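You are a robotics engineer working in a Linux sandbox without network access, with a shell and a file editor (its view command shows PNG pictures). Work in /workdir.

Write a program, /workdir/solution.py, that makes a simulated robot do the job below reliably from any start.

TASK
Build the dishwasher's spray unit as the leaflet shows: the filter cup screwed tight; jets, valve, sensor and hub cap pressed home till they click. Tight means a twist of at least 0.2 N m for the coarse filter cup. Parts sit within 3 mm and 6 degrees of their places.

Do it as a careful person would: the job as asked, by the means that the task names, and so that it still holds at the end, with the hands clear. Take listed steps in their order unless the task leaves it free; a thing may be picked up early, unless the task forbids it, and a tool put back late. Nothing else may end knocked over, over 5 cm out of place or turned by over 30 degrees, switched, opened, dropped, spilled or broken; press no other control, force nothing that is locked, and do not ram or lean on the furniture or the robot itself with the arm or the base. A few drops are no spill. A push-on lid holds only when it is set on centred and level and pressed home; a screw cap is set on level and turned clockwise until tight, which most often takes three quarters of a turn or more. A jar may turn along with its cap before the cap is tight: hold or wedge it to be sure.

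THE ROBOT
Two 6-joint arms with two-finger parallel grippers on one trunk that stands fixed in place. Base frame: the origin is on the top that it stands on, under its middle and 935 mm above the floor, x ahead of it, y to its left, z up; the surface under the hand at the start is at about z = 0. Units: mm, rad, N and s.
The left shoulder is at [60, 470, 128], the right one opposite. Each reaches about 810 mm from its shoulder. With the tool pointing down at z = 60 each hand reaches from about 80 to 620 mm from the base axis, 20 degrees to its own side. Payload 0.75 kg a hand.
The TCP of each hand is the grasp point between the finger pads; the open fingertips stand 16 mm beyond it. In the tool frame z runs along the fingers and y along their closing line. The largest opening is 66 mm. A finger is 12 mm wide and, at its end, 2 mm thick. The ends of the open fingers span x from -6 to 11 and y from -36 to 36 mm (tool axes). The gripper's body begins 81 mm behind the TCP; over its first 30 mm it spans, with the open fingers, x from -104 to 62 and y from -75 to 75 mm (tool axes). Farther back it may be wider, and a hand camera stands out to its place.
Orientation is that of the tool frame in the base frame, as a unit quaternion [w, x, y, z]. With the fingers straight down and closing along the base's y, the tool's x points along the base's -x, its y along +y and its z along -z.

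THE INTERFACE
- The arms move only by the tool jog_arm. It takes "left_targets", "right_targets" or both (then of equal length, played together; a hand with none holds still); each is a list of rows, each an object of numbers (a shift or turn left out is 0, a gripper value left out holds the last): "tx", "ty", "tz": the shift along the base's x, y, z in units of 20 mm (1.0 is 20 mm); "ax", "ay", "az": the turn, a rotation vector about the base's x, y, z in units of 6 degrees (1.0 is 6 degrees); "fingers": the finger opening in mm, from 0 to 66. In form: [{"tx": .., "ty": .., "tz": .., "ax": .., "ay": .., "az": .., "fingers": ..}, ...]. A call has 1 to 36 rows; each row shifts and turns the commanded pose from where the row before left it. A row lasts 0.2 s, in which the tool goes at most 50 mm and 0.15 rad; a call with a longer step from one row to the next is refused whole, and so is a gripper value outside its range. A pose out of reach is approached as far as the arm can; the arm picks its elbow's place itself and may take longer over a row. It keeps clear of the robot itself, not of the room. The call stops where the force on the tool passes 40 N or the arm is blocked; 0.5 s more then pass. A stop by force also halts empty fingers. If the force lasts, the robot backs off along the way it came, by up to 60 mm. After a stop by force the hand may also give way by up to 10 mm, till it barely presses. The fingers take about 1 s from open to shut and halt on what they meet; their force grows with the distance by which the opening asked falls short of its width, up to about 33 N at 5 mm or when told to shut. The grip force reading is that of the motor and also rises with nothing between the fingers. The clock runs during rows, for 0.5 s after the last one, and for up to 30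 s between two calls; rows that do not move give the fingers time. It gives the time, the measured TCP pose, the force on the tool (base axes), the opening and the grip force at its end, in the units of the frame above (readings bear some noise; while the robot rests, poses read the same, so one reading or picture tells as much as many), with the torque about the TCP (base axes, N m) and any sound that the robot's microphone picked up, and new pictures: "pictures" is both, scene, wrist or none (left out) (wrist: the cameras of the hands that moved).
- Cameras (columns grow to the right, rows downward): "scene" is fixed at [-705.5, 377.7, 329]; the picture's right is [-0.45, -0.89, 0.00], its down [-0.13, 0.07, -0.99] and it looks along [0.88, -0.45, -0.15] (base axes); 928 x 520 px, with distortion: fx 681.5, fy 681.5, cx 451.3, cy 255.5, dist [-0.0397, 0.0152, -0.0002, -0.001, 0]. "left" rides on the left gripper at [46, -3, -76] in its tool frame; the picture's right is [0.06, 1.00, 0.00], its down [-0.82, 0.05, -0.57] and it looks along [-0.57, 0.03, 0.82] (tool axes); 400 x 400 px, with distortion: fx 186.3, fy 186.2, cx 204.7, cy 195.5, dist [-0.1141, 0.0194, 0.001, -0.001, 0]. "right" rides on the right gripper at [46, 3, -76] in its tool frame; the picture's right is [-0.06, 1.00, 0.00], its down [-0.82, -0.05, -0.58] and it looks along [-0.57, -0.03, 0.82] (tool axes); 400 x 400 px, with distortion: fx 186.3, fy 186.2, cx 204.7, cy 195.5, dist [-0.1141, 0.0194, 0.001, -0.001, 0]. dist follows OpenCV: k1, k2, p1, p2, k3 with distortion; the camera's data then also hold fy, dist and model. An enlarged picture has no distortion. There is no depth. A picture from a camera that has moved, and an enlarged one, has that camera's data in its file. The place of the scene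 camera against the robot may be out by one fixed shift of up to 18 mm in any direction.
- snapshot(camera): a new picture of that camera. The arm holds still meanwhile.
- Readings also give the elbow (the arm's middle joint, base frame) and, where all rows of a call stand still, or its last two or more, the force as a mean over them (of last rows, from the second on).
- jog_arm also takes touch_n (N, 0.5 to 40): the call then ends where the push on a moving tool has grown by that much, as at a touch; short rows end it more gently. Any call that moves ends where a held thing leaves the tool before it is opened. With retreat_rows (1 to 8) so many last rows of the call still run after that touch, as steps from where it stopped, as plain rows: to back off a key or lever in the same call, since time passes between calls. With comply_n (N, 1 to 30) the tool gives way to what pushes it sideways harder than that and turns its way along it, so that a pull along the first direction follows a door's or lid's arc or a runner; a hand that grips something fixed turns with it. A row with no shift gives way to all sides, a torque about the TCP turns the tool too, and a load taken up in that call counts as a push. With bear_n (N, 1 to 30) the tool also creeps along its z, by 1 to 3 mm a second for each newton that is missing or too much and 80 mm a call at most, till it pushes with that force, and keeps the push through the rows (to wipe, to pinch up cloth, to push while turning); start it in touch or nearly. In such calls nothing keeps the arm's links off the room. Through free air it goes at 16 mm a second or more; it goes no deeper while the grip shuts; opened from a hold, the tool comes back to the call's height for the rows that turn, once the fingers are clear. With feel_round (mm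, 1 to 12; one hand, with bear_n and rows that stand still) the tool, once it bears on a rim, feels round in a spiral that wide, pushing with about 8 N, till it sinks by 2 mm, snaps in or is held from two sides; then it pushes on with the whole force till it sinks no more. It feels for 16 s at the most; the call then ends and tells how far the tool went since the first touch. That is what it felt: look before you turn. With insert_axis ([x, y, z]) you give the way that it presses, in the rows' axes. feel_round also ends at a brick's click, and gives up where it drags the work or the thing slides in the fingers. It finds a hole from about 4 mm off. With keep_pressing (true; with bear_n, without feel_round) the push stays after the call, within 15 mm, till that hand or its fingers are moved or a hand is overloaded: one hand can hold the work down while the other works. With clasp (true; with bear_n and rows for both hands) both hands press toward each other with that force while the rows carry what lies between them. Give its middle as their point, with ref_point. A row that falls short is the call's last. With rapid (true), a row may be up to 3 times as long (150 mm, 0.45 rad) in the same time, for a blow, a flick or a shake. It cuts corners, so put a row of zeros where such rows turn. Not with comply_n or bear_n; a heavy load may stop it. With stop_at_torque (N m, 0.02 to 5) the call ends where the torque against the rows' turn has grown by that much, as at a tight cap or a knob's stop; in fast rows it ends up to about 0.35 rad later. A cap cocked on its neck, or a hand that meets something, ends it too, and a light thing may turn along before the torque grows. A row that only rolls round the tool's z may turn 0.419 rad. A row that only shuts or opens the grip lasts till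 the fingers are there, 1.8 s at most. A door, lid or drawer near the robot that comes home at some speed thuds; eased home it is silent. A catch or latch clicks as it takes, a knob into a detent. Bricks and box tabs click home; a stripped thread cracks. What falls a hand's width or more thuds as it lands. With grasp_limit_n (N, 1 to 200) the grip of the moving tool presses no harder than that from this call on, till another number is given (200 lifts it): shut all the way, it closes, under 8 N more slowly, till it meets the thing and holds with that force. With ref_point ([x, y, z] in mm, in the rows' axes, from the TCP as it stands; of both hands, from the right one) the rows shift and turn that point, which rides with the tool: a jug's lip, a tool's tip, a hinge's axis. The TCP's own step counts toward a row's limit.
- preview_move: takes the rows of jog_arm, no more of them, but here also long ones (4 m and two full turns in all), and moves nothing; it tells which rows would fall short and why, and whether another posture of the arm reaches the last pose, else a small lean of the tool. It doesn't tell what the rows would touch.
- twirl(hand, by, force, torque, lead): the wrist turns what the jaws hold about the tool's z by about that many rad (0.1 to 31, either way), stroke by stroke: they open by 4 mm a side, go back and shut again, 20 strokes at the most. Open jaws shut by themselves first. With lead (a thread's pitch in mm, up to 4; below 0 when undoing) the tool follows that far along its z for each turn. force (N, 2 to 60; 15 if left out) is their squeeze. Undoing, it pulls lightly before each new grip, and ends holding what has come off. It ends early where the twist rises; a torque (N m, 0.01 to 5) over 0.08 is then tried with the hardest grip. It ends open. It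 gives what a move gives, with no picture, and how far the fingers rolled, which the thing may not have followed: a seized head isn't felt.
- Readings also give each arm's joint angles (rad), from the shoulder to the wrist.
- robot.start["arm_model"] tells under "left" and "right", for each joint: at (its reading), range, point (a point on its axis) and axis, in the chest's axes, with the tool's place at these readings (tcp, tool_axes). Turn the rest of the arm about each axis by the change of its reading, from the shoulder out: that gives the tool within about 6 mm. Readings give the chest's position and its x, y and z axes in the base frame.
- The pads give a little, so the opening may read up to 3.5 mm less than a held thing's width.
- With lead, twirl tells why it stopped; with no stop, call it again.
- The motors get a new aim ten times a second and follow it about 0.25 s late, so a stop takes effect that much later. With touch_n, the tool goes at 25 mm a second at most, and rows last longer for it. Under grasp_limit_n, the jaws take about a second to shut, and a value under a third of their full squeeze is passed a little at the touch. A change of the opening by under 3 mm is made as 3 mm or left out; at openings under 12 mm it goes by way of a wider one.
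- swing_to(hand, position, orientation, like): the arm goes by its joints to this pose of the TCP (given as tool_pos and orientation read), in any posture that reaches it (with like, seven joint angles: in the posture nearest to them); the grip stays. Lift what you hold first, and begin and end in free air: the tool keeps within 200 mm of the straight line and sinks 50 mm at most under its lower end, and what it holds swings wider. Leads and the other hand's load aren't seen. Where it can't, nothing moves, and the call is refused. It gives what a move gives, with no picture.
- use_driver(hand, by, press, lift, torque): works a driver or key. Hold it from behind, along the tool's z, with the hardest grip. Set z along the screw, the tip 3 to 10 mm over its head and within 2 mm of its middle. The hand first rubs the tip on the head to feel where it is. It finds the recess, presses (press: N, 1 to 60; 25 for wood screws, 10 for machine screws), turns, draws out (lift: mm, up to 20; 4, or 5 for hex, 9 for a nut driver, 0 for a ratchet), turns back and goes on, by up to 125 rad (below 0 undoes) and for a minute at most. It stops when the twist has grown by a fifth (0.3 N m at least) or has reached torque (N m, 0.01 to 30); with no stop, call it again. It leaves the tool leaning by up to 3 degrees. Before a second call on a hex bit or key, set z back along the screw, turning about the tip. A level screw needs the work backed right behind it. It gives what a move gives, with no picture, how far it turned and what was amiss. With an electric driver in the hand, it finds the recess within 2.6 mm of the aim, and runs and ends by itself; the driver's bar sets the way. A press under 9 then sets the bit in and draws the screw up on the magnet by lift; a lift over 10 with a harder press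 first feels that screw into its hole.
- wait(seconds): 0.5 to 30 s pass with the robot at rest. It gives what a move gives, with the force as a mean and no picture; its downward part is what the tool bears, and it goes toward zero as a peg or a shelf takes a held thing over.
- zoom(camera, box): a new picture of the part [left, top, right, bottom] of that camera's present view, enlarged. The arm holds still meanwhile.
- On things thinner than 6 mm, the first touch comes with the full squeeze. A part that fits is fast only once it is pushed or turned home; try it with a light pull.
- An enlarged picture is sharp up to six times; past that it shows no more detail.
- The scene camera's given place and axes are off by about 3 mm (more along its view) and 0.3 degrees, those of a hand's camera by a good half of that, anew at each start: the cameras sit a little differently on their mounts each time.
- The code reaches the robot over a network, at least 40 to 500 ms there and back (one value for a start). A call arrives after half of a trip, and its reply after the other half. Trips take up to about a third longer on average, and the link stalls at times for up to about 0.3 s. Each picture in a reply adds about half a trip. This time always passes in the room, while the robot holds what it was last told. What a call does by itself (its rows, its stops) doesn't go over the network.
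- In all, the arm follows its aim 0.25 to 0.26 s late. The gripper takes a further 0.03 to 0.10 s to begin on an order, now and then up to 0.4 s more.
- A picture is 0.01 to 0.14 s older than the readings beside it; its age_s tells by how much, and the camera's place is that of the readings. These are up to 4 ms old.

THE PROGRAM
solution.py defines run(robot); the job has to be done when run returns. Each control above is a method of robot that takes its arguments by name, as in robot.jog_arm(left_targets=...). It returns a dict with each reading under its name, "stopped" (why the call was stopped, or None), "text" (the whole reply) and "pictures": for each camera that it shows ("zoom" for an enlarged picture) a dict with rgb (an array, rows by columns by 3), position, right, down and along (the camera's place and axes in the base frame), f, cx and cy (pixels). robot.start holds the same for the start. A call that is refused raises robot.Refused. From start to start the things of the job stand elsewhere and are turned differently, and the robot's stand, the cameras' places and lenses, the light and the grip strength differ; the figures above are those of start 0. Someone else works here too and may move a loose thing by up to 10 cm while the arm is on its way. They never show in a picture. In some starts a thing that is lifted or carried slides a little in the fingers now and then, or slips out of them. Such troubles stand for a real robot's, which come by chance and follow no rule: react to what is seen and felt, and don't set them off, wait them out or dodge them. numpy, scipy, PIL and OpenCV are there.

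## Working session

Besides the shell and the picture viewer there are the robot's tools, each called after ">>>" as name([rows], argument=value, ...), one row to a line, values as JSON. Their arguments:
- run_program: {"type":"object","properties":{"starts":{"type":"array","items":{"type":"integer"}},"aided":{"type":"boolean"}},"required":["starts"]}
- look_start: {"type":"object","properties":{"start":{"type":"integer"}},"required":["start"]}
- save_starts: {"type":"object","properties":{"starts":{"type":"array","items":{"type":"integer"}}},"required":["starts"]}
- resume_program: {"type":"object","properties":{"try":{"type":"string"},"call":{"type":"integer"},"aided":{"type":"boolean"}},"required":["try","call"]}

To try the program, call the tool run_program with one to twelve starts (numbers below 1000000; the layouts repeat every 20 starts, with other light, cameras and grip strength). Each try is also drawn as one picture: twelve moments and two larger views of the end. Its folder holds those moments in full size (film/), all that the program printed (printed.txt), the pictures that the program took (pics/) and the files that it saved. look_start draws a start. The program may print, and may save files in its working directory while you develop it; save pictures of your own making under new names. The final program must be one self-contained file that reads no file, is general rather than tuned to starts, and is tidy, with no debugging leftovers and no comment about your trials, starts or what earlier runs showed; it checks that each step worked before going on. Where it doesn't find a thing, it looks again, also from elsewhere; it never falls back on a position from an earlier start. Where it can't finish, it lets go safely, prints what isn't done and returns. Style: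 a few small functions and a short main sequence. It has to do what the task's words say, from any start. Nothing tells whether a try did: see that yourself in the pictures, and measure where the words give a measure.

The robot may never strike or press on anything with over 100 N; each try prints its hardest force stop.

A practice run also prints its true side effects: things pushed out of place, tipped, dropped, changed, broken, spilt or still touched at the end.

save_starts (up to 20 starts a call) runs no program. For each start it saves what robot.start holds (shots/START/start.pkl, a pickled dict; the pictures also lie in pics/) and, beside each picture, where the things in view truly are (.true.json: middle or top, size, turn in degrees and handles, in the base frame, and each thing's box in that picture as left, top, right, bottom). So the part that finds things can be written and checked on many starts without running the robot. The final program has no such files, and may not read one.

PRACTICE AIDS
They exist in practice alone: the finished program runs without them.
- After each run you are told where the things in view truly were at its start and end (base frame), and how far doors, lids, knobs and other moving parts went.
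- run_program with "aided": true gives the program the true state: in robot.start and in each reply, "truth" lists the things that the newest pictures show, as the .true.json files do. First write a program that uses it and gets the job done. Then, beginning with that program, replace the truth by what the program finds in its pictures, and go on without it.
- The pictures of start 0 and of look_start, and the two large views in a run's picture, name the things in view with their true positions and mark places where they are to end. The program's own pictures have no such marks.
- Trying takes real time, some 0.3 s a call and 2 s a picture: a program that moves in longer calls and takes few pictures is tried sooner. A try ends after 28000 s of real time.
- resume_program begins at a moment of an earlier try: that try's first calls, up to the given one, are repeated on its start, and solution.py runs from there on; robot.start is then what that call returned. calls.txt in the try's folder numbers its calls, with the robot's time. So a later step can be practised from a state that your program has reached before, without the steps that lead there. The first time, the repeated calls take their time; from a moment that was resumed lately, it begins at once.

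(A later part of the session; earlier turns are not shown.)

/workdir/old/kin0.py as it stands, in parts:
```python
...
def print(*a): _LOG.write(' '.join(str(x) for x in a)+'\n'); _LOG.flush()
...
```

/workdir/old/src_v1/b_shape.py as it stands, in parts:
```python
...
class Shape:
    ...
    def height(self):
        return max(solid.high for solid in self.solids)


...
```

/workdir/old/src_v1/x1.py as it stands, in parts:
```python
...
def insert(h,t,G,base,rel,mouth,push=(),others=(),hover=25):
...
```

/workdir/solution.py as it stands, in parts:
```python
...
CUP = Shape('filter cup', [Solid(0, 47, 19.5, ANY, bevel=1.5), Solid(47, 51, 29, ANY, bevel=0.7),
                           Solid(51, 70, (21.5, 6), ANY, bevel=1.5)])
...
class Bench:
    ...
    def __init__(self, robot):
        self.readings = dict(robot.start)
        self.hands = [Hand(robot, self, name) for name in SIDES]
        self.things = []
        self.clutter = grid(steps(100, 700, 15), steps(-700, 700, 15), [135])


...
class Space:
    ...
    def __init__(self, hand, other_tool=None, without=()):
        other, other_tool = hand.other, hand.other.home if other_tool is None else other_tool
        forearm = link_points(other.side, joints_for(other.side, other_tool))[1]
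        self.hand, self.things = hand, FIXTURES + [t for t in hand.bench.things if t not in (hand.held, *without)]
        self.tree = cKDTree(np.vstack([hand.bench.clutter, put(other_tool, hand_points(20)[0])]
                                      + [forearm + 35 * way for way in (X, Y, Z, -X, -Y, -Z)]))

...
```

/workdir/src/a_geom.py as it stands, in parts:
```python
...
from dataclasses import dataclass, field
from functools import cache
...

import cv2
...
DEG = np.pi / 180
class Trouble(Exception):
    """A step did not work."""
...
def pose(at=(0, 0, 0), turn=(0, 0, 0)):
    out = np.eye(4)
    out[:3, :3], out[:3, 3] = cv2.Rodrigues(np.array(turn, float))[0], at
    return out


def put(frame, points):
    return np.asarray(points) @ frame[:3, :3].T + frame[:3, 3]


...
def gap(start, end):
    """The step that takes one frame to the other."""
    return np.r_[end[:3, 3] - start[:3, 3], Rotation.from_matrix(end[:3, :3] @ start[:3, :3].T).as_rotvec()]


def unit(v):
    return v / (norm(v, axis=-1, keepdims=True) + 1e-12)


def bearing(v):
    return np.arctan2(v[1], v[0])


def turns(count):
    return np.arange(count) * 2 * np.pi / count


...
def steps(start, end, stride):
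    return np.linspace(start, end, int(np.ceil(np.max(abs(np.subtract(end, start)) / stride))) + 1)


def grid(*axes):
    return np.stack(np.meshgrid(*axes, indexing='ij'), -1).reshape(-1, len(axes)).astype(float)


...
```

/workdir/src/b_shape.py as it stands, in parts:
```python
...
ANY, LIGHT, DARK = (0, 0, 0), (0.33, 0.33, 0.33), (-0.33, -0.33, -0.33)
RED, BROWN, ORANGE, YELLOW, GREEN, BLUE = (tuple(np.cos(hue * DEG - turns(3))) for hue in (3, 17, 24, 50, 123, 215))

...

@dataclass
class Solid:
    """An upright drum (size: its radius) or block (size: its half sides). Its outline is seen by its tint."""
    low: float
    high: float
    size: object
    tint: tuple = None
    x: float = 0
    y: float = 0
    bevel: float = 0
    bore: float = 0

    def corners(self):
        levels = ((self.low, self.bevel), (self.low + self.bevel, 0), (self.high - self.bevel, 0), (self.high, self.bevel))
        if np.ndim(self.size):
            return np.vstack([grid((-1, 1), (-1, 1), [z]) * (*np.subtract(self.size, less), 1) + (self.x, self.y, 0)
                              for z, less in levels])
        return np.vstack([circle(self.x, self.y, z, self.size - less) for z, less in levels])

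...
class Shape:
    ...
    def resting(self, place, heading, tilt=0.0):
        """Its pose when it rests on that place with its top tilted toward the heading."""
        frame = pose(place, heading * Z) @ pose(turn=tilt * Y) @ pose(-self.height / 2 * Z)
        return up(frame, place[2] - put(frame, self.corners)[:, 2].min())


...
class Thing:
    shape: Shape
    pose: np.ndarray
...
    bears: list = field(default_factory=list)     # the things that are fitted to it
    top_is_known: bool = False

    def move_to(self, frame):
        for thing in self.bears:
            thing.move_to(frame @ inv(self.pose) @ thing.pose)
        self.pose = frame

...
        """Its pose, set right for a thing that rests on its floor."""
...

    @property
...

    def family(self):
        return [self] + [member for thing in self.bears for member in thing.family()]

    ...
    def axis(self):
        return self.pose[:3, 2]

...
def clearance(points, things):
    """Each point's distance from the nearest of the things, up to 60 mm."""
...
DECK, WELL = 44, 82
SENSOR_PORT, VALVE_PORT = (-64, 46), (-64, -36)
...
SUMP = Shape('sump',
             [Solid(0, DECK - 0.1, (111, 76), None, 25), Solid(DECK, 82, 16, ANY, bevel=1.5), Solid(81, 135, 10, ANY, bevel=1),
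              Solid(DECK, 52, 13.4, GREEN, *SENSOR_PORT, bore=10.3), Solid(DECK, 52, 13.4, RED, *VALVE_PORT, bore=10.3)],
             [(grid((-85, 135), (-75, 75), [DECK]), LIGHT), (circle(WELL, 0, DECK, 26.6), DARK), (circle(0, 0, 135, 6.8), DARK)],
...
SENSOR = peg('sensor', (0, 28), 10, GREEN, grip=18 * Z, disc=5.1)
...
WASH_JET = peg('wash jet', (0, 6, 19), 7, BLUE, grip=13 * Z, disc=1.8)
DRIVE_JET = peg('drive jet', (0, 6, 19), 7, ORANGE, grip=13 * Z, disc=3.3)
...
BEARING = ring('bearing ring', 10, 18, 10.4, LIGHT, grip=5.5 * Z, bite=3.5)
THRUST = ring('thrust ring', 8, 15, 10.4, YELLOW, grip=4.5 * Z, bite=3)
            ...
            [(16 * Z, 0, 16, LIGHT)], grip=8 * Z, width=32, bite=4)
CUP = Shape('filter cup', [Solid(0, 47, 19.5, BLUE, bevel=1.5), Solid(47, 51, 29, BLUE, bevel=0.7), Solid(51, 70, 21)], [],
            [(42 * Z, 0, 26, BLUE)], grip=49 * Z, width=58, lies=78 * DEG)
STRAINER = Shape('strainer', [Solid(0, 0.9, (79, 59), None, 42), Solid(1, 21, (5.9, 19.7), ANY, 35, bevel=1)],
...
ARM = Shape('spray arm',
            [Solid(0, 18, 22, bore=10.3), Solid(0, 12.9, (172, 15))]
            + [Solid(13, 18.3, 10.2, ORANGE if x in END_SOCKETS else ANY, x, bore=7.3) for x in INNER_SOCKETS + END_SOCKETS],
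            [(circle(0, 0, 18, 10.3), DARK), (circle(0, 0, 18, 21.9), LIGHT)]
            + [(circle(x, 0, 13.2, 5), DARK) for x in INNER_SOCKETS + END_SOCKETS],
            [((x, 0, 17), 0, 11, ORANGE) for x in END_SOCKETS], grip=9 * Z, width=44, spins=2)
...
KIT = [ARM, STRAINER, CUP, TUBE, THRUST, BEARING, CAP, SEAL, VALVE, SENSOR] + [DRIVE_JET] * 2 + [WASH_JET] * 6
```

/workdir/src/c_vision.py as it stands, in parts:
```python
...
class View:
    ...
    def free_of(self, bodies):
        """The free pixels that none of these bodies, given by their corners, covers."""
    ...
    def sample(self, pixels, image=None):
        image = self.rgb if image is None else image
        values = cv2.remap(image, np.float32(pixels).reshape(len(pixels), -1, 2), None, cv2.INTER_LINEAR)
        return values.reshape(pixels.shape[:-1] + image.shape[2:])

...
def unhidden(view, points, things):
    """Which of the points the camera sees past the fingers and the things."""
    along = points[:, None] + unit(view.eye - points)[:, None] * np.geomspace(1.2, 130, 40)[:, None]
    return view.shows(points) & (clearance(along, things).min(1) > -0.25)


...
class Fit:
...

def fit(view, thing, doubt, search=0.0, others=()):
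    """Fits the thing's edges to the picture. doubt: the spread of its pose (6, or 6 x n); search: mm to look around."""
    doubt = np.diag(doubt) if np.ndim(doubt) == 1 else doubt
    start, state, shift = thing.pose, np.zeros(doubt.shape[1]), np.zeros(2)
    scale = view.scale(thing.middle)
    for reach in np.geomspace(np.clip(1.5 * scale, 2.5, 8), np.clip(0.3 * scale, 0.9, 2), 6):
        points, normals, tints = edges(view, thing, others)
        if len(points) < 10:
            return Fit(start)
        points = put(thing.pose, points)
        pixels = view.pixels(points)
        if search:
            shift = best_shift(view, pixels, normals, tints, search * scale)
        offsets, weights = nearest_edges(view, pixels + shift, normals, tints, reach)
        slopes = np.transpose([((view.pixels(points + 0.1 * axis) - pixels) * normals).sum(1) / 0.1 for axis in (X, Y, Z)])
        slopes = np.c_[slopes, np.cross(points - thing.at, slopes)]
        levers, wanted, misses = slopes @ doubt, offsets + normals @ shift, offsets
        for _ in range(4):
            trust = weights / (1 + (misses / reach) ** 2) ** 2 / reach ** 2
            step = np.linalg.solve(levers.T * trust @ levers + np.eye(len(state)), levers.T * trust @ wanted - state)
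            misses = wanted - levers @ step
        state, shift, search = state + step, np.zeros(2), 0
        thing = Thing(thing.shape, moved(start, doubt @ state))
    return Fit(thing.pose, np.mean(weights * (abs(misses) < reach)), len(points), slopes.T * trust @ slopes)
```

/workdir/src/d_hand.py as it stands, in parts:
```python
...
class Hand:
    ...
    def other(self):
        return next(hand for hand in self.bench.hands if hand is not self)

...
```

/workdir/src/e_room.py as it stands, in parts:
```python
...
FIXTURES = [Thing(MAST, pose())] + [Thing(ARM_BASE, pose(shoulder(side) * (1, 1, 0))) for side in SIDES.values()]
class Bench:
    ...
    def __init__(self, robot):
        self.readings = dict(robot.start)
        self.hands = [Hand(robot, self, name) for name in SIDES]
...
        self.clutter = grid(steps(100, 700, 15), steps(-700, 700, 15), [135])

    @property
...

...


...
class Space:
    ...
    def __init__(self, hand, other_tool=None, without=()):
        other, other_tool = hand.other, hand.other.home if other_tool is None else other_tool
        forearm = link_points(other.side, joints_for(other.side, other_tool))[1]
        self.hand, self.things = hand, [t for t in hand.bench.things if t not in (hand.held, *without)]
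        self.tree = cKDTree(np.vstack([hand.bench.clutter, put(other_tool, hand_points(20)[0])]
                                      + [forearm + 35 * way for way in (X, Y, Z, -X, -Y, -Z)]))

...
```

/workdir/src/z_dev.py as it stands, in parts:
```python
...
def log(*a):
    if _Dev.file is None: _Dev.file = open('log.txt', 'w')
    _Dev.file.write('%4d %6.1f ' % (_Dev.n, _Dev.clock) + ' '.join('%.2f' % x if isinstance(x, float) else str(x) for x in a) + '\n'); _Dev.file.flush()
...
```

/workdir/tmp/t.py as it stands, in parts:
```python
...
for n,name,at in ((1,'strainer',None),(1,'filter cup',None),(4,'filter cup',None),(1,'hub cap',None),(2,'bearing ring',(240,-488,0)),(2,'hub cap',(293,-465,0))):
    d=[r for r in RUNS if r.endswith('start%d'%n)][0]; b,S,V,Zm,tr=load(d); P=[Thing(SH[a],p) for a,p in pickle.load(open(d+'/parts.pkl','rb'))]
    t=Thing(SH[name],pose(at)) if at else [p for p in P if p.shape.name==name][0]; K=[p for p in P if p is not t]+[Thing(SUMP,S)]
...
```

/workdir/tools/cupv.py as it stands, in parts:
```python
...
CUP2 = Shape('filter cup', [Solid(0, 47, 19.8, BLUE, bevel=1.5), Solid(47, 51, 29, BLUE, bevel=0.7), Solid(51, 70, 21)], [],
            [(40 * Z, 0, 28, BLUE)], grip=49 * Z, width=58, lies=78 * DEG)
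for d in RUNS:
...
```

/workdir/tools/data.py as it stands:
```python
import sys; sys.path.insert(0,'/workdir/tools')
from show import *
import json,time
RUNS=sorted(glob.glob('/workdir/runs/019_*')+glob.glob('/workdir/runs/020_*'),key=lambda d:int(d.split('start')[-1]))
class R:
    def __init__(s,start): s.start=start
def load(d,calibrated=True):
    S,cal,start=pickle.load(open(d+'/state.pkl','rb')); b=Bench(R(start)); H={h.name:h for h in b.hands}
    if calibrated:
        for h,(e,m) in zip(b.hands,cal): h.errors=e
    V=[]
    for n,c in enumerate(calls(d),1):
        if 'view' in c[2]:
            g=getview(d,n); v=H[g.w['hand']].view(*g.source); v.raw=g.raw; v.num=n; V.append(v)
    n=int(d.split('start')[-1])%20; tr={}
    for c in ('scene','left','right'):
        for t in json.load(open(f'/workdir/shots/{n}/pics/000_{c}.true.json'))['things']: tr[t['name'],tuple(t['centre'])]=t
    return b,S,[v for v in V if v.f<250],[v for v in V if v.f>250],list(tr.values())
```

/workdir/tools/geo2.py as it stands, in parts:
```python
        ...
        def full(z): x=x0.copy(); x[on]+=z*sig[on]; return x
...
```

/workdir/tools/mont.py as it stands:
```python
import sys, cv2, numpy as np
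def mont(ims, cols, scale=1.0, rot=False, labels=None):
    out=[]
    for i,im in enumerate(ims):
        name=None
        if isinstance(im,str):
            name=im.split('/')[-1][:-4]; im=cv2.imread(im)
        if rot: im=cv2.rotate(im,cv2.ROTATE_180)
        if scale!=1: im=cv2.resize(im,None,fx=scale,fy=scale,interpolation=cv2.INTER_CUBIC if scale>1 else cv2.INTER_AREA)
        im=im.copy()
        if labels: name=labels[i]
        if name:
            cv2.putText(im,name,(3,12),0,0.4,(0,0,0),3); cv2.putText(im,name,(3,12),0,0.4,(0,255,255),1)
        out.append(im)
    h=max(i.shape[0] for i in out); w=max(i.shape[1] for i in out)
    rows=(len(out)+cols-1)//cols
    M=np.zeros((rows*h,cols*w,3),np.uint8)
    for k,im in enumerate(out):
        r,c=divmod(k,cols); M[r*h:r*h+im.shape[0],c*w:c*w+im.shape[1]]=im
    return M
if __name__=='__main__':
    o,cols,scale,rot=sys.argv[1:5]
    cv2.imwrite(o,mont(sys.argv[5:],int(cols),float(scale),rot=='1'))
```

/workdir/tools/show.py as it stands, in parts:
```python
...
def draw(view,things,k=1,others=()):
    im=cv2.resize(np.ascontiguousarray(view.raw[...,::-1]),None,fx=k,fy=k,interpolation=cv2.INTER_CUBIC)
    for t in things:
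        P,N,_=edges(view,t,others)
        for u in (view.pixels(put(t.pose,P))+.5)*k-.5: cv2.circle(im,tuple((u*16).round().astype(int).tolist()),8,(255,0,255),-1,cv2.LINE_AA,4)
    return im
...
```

View /workdir/tmp/a.png

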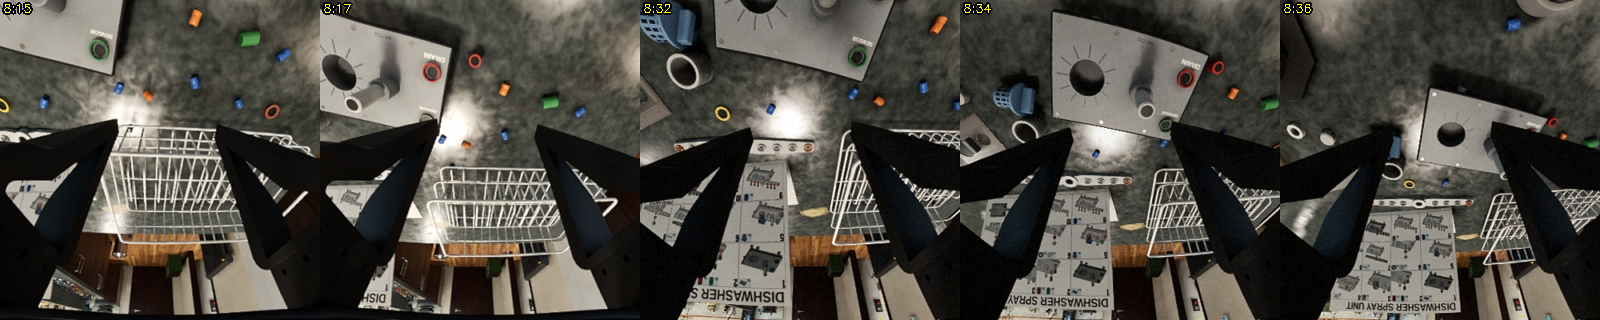

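```bash
cd /workdir && python3 - <<'EOF'
p='src/a_geom.py'; s=open(p).read()
s=s.replace("from functools import cache\n","from functools import cache\nfrom itertools import combinations\n"); open(p,'w').write(s)
p='src/b_shape.py'; s=open(p).read()
s=s.replace("[((*SENSOR_PORT, 54), 0, 14, GREEN), ((*VALVE_PORT, 54), 0, 14, RED)], spins=1)","[((*SENSOR_PORT, 54), 0, 14, GREEN), ((*VALVE_PORT, 54), 0, 14, RED), ((WELL, 0, DECK), 0, 26, DARK)], spins=1)")
s=s.replace("[(40 * Z, 0, 28, BLUE)], grip=49","[(42 * Z, 0, 26, BLUE)], grip=49")
open(p,'w').write(s)
EOF
cat > src/f_find.py <<'EOF'


# ---------------------------------------------------------------- finding the things

CELL = 2.5
COUNTER = grid(steps(-20, 730, CELL), steps(-720, 560, CELL), [0]).reshape(len(steps(-20, 730, CELL)), -1, 3)


def patch(size):
    return cv2.getStructuringElement(cv2.MORPH_ELLIPSE, (int(size / CELL) | 1,) * 2)


def top_view(views, known, height, tint):
    """A map of how much of the tint there is at that height: the median of the views that show each place."""
    layers, places = [], COUNTER + height * Z
    bodies = [put(thing.pose, solid.corners()) for thing in known for solid in thing.shape.solids]
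    for view in views:
        near = norm(places - view.eye, axis=-1) < 1.8 * view.eye[2]
        pixels = np.full(near.shape + (2,), -1.0)
        pixels[near] = view.pixels(places[near])
        likeness = view.rgb @ tint - 2 * abs(view.rgb @ np.cross(tint, unit(np.ones(3))))
        likeness = np.float32(likeness if tint in (LIGHT, DARK) else np.maximum(likeness, 0))
        layers.append(np.where(view.sample(pixels, cv2.erode(view.free_of(bodies), None)), view.sample(pixels, likeness), np.inf))
    layers = np.sort(layers, 0)
    count = np.isfinite(layers).sum(0, keepdims=True)
    median = np.take_along_axis(layers, np.maximum(count - 1, 0) // 2, 0)[0]
    return np.where(count[0], median, np.median(median[count[0] > 0]))


def spots(bench, views, mark, floor, count):
    """The places that look most like the mark, each with its strength."""
    middle, inner, outer, tint = mark
    radii = np.hypot(*np.meshgrid(*[np.arange(-15, 16) * CELL] * 2))
    inside = (radii >= inner) & (radii <= outer)
    around = [radii < inner - 2] * (inner > 0) + [(radii > outer + 1) & (radii < outer + 8)]
    likeness = top_view(views, bench.things, floor + middle[2], tint)
    strength = np.min([cv2.filter2D(likeness, -1, inside / inside.sum() - rest / rest.sum()) for rest in around], 0)
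    peaks = (strength == cv2.dilate(strength, patch(22))) & (strength > 3)
    peaks[peaks] = cKDTree(bench.clutter).query(COUNTER[peaks] + 25 * Z)[0] > 8
    return sorted(zip(strength[peaks], COUNTER[peaks] + floor * Z), key=lambda spot: -spot[0])[:count]


def guesses(bench, views, shape, floor=0, slack=7):
    """Where the shape's marks suggest it: for each such place its strength and the poses it may have there."""
    if len(shape.marks) == 1:
        attitudes = [(0, 0)] + [(heading, shape.lies) for heading in turns(12)[:6 if shape.disc else 12] if shape.lies]
        return [(strength, [shape.resting(place, *angles) for angles in attitudes])
                for strength, place in spots(bench, views, shape.marks[0], floor, KIT.count(shape) + 2)]
    marks = [(np.multiply(mark[0], (1, 1, 0)), spots(bench, views, mark, floor, 25)) for mark in shape.marks]
    pairs = [(np.sqrt(s * t), [pose(a, (bearing(b - a) - bearing(second - first)) * Z) @ pose(-first)])
             for (first, ones), (second, others) in combinations(marks, 2)
             for s, a in ones for t, b in others if abs(norm(b - a) - norm(second - first)) < slack]
    return sorted(pairs, key=lambda pair: -pair[0])[:4]


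def sliding(thing, shift, turn, play=1.0):
    """The doubt of a resting thing's pose: it may have slid and turned; the rest is the camera's own play."""
    is_round = thing.shape.spins > 2 and abs(thing.axis[2]) > 0.9
    return shift, shift, 1.5 * play, 0.005 * play, 0.005 * play, 0 if is_round else turn


def best_fit(views, known, shape, poses):
    """The pose, out of these, that the three views with the best sight of the place bear out best."""
    first = Thing(shape, poses[0])
    views = sorted(views, key=lambda view: -unhidden(view, first.points, known).mean() ** 2 / norm(first.middle - view.eye))[:3]
    fits = []
    for thing in (Thing(shape, frame) for frame in poses):
        each = [fit(view, thing, sliding(thing, 4, 0.2, 0.2), 0.17 * shape.width + 2, known) for view in views]
        fits.append(Fit(max(each, key=lambda found: found.score).pose, np.mean([found.score for found in each])))
    return max(fits, key=lambda found: found.score)


def find_parts(bench, views, shapes, floor=0):
    """Adds those of the missing parts of these shapes that the views show resting at that height."""
    for shape in dict.fromkeys(shapes):
        guessed = guesses(bench, views, shape, floor) if bench.lacks(shape) else []
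        fits = [(strength, best_fit(views, bench.things, shape, poses))
                for strength, poses in guessed if strength > 0.3 * guessed[0][0]]
        for strength, found in sorted(fits, key=lambda entry: -entry[0] * entry[1].score ** 4):
            part = Thing(shape, found.pose, floor)
            is_new = clearance(part.middle[None], bench.things)[0] > 3
            log('cand', shape.name, float(strength), found.score, part.middle, is_new)
            if found.score > 0.5 and is_new and bench.lacks(shape):
                bench.loose.append(part)


def sight_sump(view, guess):
    rough = fit(view, Thing(SUMP, guess), (10, 10, 10, 0.05, 0.05, 0.1), 25)
    return fit(view, Thing(SUMP, rough.pose), (20, 20, 20, 0.1, 0.1, 0.1))


def find_sump(bench, views):
    """The sump's rough pose, from views that need not agree with each other."""
    fits = [sight_sump(view, poses[0]) for view in views for _, poses in guesses(bench, [view], SUMP, slack=12)]
    best = max(fits, key=lambda found: found.count * found.score ** 4, default=Fit(None))
    if best.score < 0.5:
        raise Trouble('the sump is not to be seen')
    return Thing(SUMP, best.pose).rested()


def find_clutter(views, known):
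    """Points on the large light things about: a wire basket with its flaring rim, and boards that lie or lean back."""
    light = top_view(views, known, 10, LIGHT)
    light *= (clearance(COUNTER, known) > 12) / np.median(light)
    filled = cv2.morphologyEx(np.uint8(light > 1.7), cv2.MORPH_CLOSE, patch(40))
    cv2.drawContours(filled, cv2.findContours(filled, cv2.RETR_EXTERNAL, cv2.CHAIN_APPROX_SIMPLE)[0], -1, 1, cv2.FILLED)
    large = filled & cv2.dilate(cv2.erode(filled, patch(140)), patch(200))
    solid = cv2.morphologyEx(np.uint8(light > 1.5), cv2.MORPH_OPEN, patch(25))
    basket = large & (cv2.blur(large * (solid - 0.33), (81, 81)) < 0)
    slopes = (large - basket) * (30 + 1.7 * CELL * cv2.distanceTransform(large, cv2.DIST_L2, 3))
    return np.vstack([COUNTER[::4, ::4][((slopes >= z) | (z <= 125) & (cv2.dilate(basket, patch(z / 4)) > 0))[::4, ::4]] + z * Z
                      for z in range(25, 270, 20)])
EOF
python3 - <<'EOF'
p='/workdir/src/b_shape.py'; s=open(p).read()
s=s.replace("""    pose: np.ndarray
    bears: list""","""    pose: np.ndarray
    floor: float = 0                              # the height of what it rests on while it is loose
    bears: list""")
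s=s.replace("""    def family(self):""","""    def rested(self):
        \"\"\"Its pose, set right for a thing that rests on its floor.\"\"\"
        tilt = self.shape.lies if self.is_lying else np.arccos(np.sign(self.axis[2]))
        heading = bearing(self.axis) if self.is_lying else bearing(self.pose[:, 1]) - np.pi / 2
        return self.shape.resting((*self.middle[:2], self.floor), heading, tilt)

    @property
    def is_lying(self):
        return abs(self.axis[2]) < 0.7

    def family(self):""")
open(p,'w').write(s)
p='/workdir/src/e_room.py'; s=open(p).read()
s=s.replace("""        self.things = []
        self.clutter = grid(steps(100, 700, 15), steps(-700, 700, 15), [135])
""","""        self.sump, self.loose = None, []
        self.clutter = grid(steps(100, 700, 15), steps(-700, 700, 15), [135])

    @property
    def things(self):
        return FIXTURES + self.loose + (self.sump.family() if self.sump else [])

    def lacks(self, shape):
        return sum(thing.shape is shape for thing in self.things) < KIT.count(shape)
""")
s=s.replace("hand, FIXTURES + [t for t in hand.bench.things if","hand, [t for t in hand.bench.things if")
open(p,'w').write(s)
EOF
cat > tools/find.py <<'EOF'
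import sys; sys.path.insert(0,'/workdir/tools')
import show
L=[]; show.log=lambda *a: L.append(a)
from data import *
ims=[]
for d in [r for r in RUNS if len(sys.argv)<2 or r.split('start')[-1] in sys.argv[1:]]:
    b,S,V,Zm,tr=load(d,False); t=time.time(); S0=find_sump(b,V[:16]); t1=time.time()
    b,S,V,Zm,tr=load(d); L.clear(); b.sump=Thing(SUMP,S); find_parts(b,V,[ARM]); b.clutter=find_clutter(V,b.things); find_parts(b,V,KIT); P=b.loose; t2=time.time()
    print(d[-7:],'sump',(gap(S,S0)[[0,1,5]]*(1,1,57)).round(),'%.0fs %.0fs'%(t1-t,t2-t1),len(P))
    pickle.dump(([(p.shape.name,p.pose) for p in P],b.clutter),open(d+'/parts.pkl','wb')); out=[]
    for sh in dict.fromkeys(KIT):
        o=sh.name.split()[-1 if sh not in(BEARING,THRUST,DRIVE_JET,WASH_JET) else 0]+':'
        for a in L:
            if a[1]==sh.name and a[5]:
                p=[p for p in P if p.shape is sh and norm(p.middle-a[4])<.01]; e=''
                if p:
                    c=put(p[0].pose,(sh.corners.min(0)+sh.corners.max(0))/2); m=[x for x in tr if sh.name in x['name'] and norm((x['centre']-c)[:2])<14]
                    if not m: e='?'
                    elif sh.lies:
                        dy=(bearing(p[0].axis)/DEG-m[0]['yaw']+90)%180-90; dt=np.arccos(p[0].axis[2])/DEG-m[0]['tilt']
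                        e='T!' if abs(dt)>20 else 'y%d'%dy if sh.disc and m[0]['tilt'] and abs(dy)>10 else ''
                if p or a[3]>.4: o+=(' %d/%d%s' if p else ' (%d/%d%s)')%(a[2],a[3]*100,e)
        out.append(o)
    print('   ',' '.join(out),flush=True)
    im=cv2.cvtColor(np.clip(top_view(V,[],10,LIGHT),0,255).astype(np.uint8),cv2.COLOR_GRAY2BGR); px=lambda p: ((p[:,:2]-COUNTER[0,0,:2])/CELL).round().astype(np.int32)
    u=px(b.clutter); im[u[:,0],u[:,1]]=np.c_[255-b.clutter[:,2]*.9,0*u[:,0],b.clutter[:,2]*.9]
    for p in b.things:
        for so in p.shape.solids: cv2.polylines(im,[cv2.convexHull(px(put(p.pose,so.corners()))[:,::-1].copy())],True,(0,255,0))
    cv2.imwrite(d+'/map.png',im[::-1,::-1])
EOF
(timeout 550 python3 tools/find.py 1 2 3 4 8 > tmp/o1 2>&1 & timeout 550 python3 tools/find.py 9 10 11 14 17 > tmp/o2 2>&1; wait; cat tmp/o1 tmp/o2); python3 tools/mont.py tmp/a.png 3 1 0 runs/020*/map.png
```

```text
_start1 sump [ 1. -8. -2.] 4s 11s 18
    arm: 25/75 strainer: 75/84 (60/41) cup: 21/69 tube: 82/83 thrust: 61/77 bearing: 138/71 cap: 128/69? (73/49) seal: 29/78 valve: 42/92 (24/53) (16/56) sensor: 32/74 drive: 75/81 56/79? wash: 43/87 53/77 57/73? 57/72 50/72 49/70
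_start2 sump [9. 4. 3.] 4s 10s 17
    arm: 27/75 strainer: 58/91 cup: 22/81 tube: 93/73 thrust: 39/73? bearing: 123/73 cap: (117/43) seal: 35/80 valve: 43/98 (14/51) sensor: 30/67 drive: 70/81 65/74? wash: 65/81 57/82 57/82 63/76 52/80 44/66
_start3 sump [ 5. -3. -3.] 4s 11s 17
    arm: 36/76 strainer: 68/83 cup: (17/44) tube: 93/80 thrust: 62/73 bearing: 130/76 cap: 116/64? seal: 38/70 valve: 49/97 sensor: 37/80 drive: 71/75? 79/72 wash: 47/84? 49/75 51/69 48/69 51/65 50/65T!
_start4 sump [  7. -11.   1.] 4s 11s 17
    arm: 33/66 strainer: 60/87 cup: tube: 75/63 thrust: 48/68 bearing: 118/62 cap: 114/63? seal: 27/69 valve: 55/95 sensor: 42/92 drive: 67/75? 69/71 wash: 70/81 57/77 64/73 57/73? 53/70 61/66
_start8 sump [ -7. -12.  -3.] 4s 12s 17
    arm: 31/74 strainer: 57/91 cup: tube: 77/73 thrust: 54/73 bearing: 125/66 cap: 104/70? seal: 40/80 valve: 47/91 (18/57) (20/47) sensor: 30/85 drive: 83/79 74/71? wash: 58/80? 43/80 45/76 55/72 47/75T! 52/72
_start9 sump [8. 2. 1.] 4s 10s 18
    arm: 33/65 strainer: 54/91 cup: 21/60 tube: 89/71 thrust: 43/73 bearing: 132/61 cap: 116/70? seal: 38/72 valve: 55/98 (21/55) (25/47) sensor: 36/89 drive: 67/77? 67/64 wash: 52/88 48/89 47/82 49/76 42/65? 40/56
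start10 sump [2. 5. 2.] 4s 11s 18
    arm: 32/72 strainer: 57/92 cup: 10/65 tube: 84/80 thrust: 43/75 bearing: 113/73 cap: 106/66? seal: 35/74 valve: 48/96 (29/55) (24/56) sensor: 30/92 drive: 71/83? 67/80 wash: 47/82 51/78 39/82 49/77 31/75 45/66?
start11 sump [  1. -10.   6.] 3s 11s 17
    arm: 37/74 strainer: 68/88 cup: tube: 94/83 thrust: 42/77 bearing: 142/75 cap: 126/68? seal: 49/84 valve: 51/91 sensor: 36/81 drive: 89/78 85/78? wash: 57/81 58/77 55/75 49/74 51/70 51/65?
start14 sump [-6.  7.  3.] 4s 11s 18
    arm: 31/70 strainer: 49/93 cup: 16/76 tube: 78/71 thrust: 54/71 bearing: 118/71 cap: 102/64? seal: 33/77 valve: 40/92 (15/52) (18/48) sensor: 32/86 drive: 53/79 67/65? wash: 57/79 47/81 52/79? 48/75 41/74 46/67
start17 sump [-4. -6. -1.] 4s 11s 18
    arm: 33/75 strainer: 56/95 cup: 19/75 tube: 83/78 thrust: 58/76 bearing: 124/69 cap: 80/74? seal: 37/82 valve: 46/97 (20/54) (18/48) sensor: 33/88 drive: 74/84 72/73? wash: 59/86 57/80 50/80 46/74? 44/75 41/75
```

View /workdir/tmp/a.png

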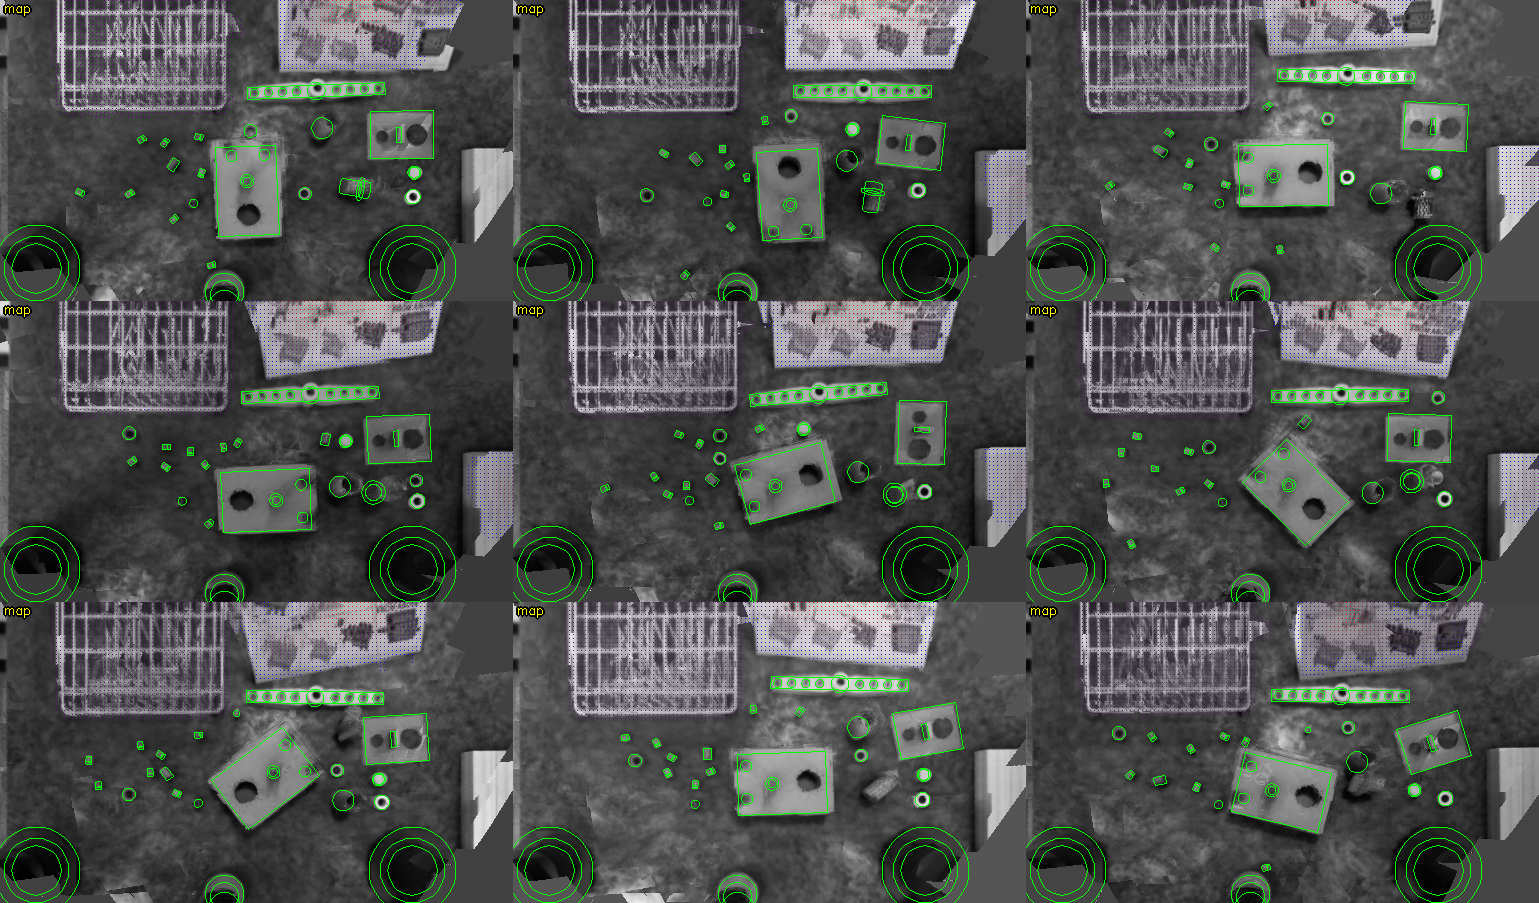

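```bash
cd /workdir && cat > tools/t8.py <<'EOF'
import sys; sys.path.insert(0,'/workdir/tools')
from data import *
ims=[]
for d in [r for r in RUNS if r.split('start')[-1] in ('3','4','8','11')]:
    b,S,V,Zm,tr=load(d); b.sump=Thing(SUMP,S); c=[t for t in tr if 'cup' in t['name']][0]
    G=guesses(b,V,CUP); print(c['centre'],[(int(s),p[0][:2,3]) for s,p in G]); poses=min(G,key=lambda g:norm(g[1][0][:2,3]-c['centre'][:2]))[1]
    first=Thing(CUP,poses[0]); vs=sorted(V,key=lambda view: -unhidden(view, first.points, b.things).mean() ** 2 / norm(first.middle - view.eye))[:3]
    for v in vs:
        Fs=[fit(v,Thing(CUP,p),sliding(Thing(CUP,p),4,.2,.2),12,b.things) for p in poses]; print('  ',v.num,[int(F.score*100) for F in Fs]); F=max(Fs,key=lambda F:F.score)
        u=(v.pixels(first.middle)*3).astype(int); im=cv2.copyMakeBorder(draw(v,[Thing(CUP,F.pose)],3),130,130,130,130,cv2.BORDER_CONSTANT); ims.append(im[u[1]:u[1]+260,u[0]:u[0]+260])
cv2.imwrite('/workdir/tmp/a.png',mont(ims,6))
EOF
timeout 300 python3 tools/t8.py
```

```text
[417.0, -307.0, 26.0] [(19, array([ 402.5, -297.5]))]
   28 [8, 14, 12, 16, 14, 18, 18, 19, 18, 12, 17, 10, 20]
   30 [29, 23, 19, 26, 19, 15, 20, 18, 18, 10, 21, 20, 14]
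   52 [21, 22, 16, 20, 27, 16, 29, 23, 8, 11, 25, 19, 18]
[265.0, -348.0, 26.0] [(17, array([ 275., -350.])), (12, array([ 257.5, -322.5]))]
   24 [23, 19, 13, 27, 22, 26, 17, 24, 19, 16, 14, 29, 24]
   54 [16, 19, 20, 18, 19, 34, 11, 12, 16, 19, 15, 25, 57]
   38 [24, 14, 11, 32, 11, 19, 15, 20, 20, 21, 24, 27, 29]
[266.0, -275.0, 26.0] [(16, array([ 270., -255.]))]
   54 [26, 15, 7, 12, 20, 17, 23, 18, 15, 15, 12, 14, 17]
   38 [17, 19, 12, 14, 27, 4, 14, 21, 20, 15, 12, 6, 11]
   46 [23, 17, 8, 11, 22, 13, 29, 12, 12, 18, 13, 24, 19]
[213.0, -428.0, 26.0] [(7, array([ 230. , -407.5])), (3, array([ 207.5, -405. ]))]
   24 [20, 10, 18, 17, 21, 20, 21, 30, 7, 8, 31, 8, 10]
   38 [20, 9, 63, 19, 32, 23, 30, 13, 10, 11, 7, 12, 16]
   65 [7, 7, 6, 28, 14, 13, 13, 4, 10, 12, 15, 12, 8]
```

View /workdir/tmp/a.png

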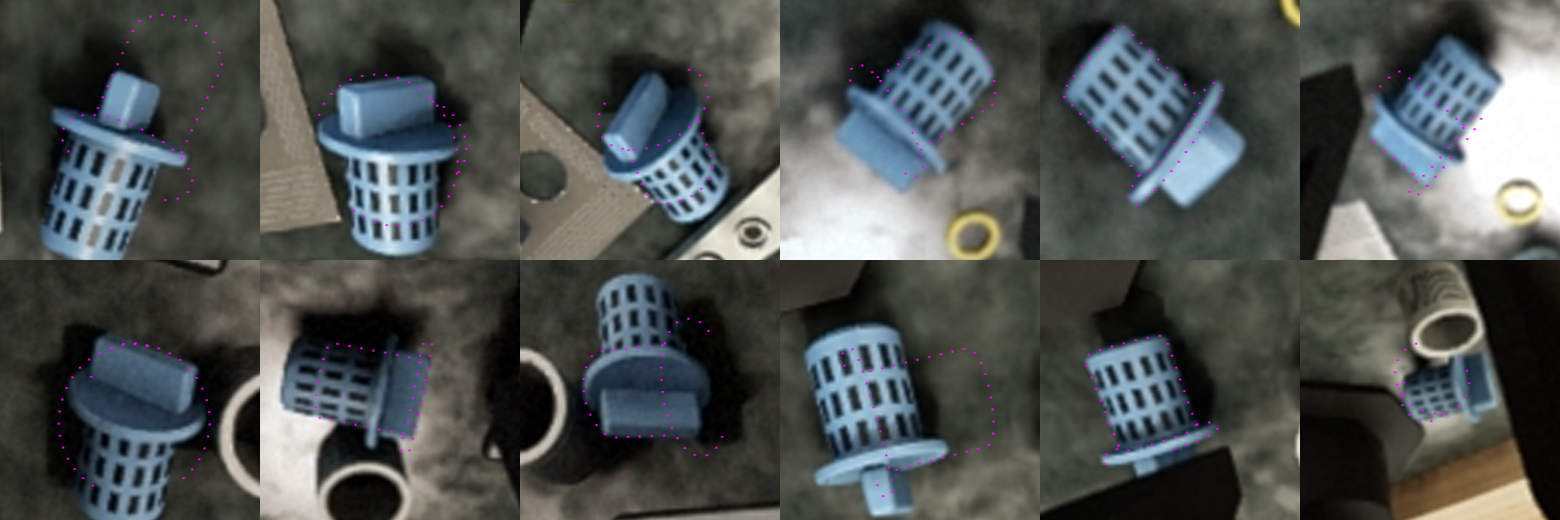

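```bash
cd /workdir && python3 - <<'EOF'
p='src/b_shape.py'; s=open(p).read()
s=s.replace("RED, BROWN, ORANGE, YELLOW, GREEN, BLUE = (tuple(np.cos(hue * DEG - turns(3))) for hue in (3, 17, 24, 50, 123, 215))","RED, BROWN, ORANGE, YELLOW, GREEN, SKY, BLUE = (tuple(np.cos(hue * DEG - turns(3))) for hue in (3, 17, 24, 50, 123, 207, 215))")
s=s.replace("[(42 * Z, 0, 26, BLUE)], grip=49","[(38 * Z, 0, 32, SKY)], grip=49").replace("Solid(0, 47, 19.5, BLUE, bevel=1.5), Solid(47, 51, 29, BLUE, bevel=0.7)","Solid(0, 47, 19.5, SKY, bevel=1.5), Solid(47, 51, 29, SKY, bevel=0.7)")
open(p,'w').write(s)
p='src/f_find.py'; s=open(p).read()
s=s.replace("np.arange(-15, 16)","np.arange(-16, 17)").replace("for heading in turns(12)[:6 if shape.disc else 12] if shape.lies]","for heading in (turns(6) / 2 if shape.disc else turns(20)) if shape.lies]")
a=s.index("    fits = []\n    for thing in (Thing(shape, frame)"); b=s.index("def find_parts")
s=s[:a]+'''
    def refit(view, frame, search):
        return fit(view, Thing(shape, frame), sliding(Thing(shape, frame), search, 0.2, 0.2), search, known)

    starts = sorted((refit(view, frame, 0.3 * shape.width + 2) for view in views[:2] for frame in poses), reverse=True)
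    rounds = [[refit(view, start.pose, 4) for view in views] for start in starts[:5]]
    return max(Fit(np.mean([found.score for found in fits]), max(fits).pose) for fits in rounds)


'''+s[b:]
s=s.replace("default=Fit(None)","default=Fit()")
open(p,'w').write(s)
p='src/c_vision.py'; s=open(p).read()
a=s.index("@dataclass\nclass Fit"); b=s.index("def fit(")
s=s[:a]+'''@dataclass
class Fit:
    score: float = 0.0                # the share of the visible edges that the picture bears out
    pose: np.ndarray = None
    count: int = 0                    # how many edge points were visible
    certainty: np.ndarray = None      # information matrix of a step from the pose

    def __lt__(self, other):
        return self.score < other.score


'''+s[b:]
s=s.replace("return Fit(start)","return Fit(0.0, start)").replace("return Fit(thing.pose, np.mean(weights * (abs(misses) < reach)), len","return Fit(np.mean(weights * (abs(misses) < reach)), thing.pose, len")
open(p,'w').write(s)
EOF
(timeout 550 python3 tools/find.py 1 2 3 4 8 > tmp/o1 2>&1 & timeout 550 python3 tools/find.py 9 10 11 14 17 > tmp/o2 2>&1; wait; cat tmp/o1 tmp/o2 | sed 's/arm.*cup:/cup:/; s/tube.*cap:/cap:/; s/seal.*wash:/wash:/')
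```

```text
_start1 sump [ 1. -8. -2.] 4s 15s 18
    cup: 18/71 cap: 128/70? (73/51) wash: 43/88 53/79 57/76? 57/75 50/76 49/71
_start2 sump [9. 4. 3.] 4s 13s 17
    cup: 32/81 cap: (117/43) wash: 65/82 57/83 57/81 63/79 52/82 44/70
_start3 sump [ 5. -3. -3.] 4s 14s 18
    cup: 24/75 cap: 116/64? (57/40) wash: 47/80? 49/78 51/74 48/72 51/70 50/65T!
_start4 sump [  7. -11.   1.] 4s 14s 18
    cup: 23/64 cap: 114/64? wash: 70/82 57/79 64/76 57/78? 53/72 61/67
_start8 sump [ -7. -12.  -3.] 4s 14s 17
    cup: (19/49) cap: 104/70? wash: 58/80? 43/82 55/76 45/79 52/76 47/75T!
_start9 sump [8. 2. 1.] 4s 15s 18
    cup: 32/70 cap: 116/69? (76/40) wash: 52/88 48/88 47/84 49/76 42/66? 40/60T!
start10 sump [2. 5. 2.] 4s 15s 18
    cup: 13/67 cap: 106/66? wash: 47/85 51/80 39/82 49/75 45/70? 31/72
start11 sump [  1. -10.   6.] 4s 15s 18
    cup: 13/68 cap: 126/69? wash: 57/82 58/81 55/75 49/75 51/69 51/66?
start14 sump [-6.  7.  3.] 4s 13s 18
    cup: 28/76 cap: 102/64? wash: 57/79 52/80? 47/81 48/76 41/76 46/68
start17 sump [-4. -6. -1.] 4s 13s 18
    cup: 27/76 cap: 80/75? wash: 59/87 57/80 50/81 46/76? 44/76 41/77
```

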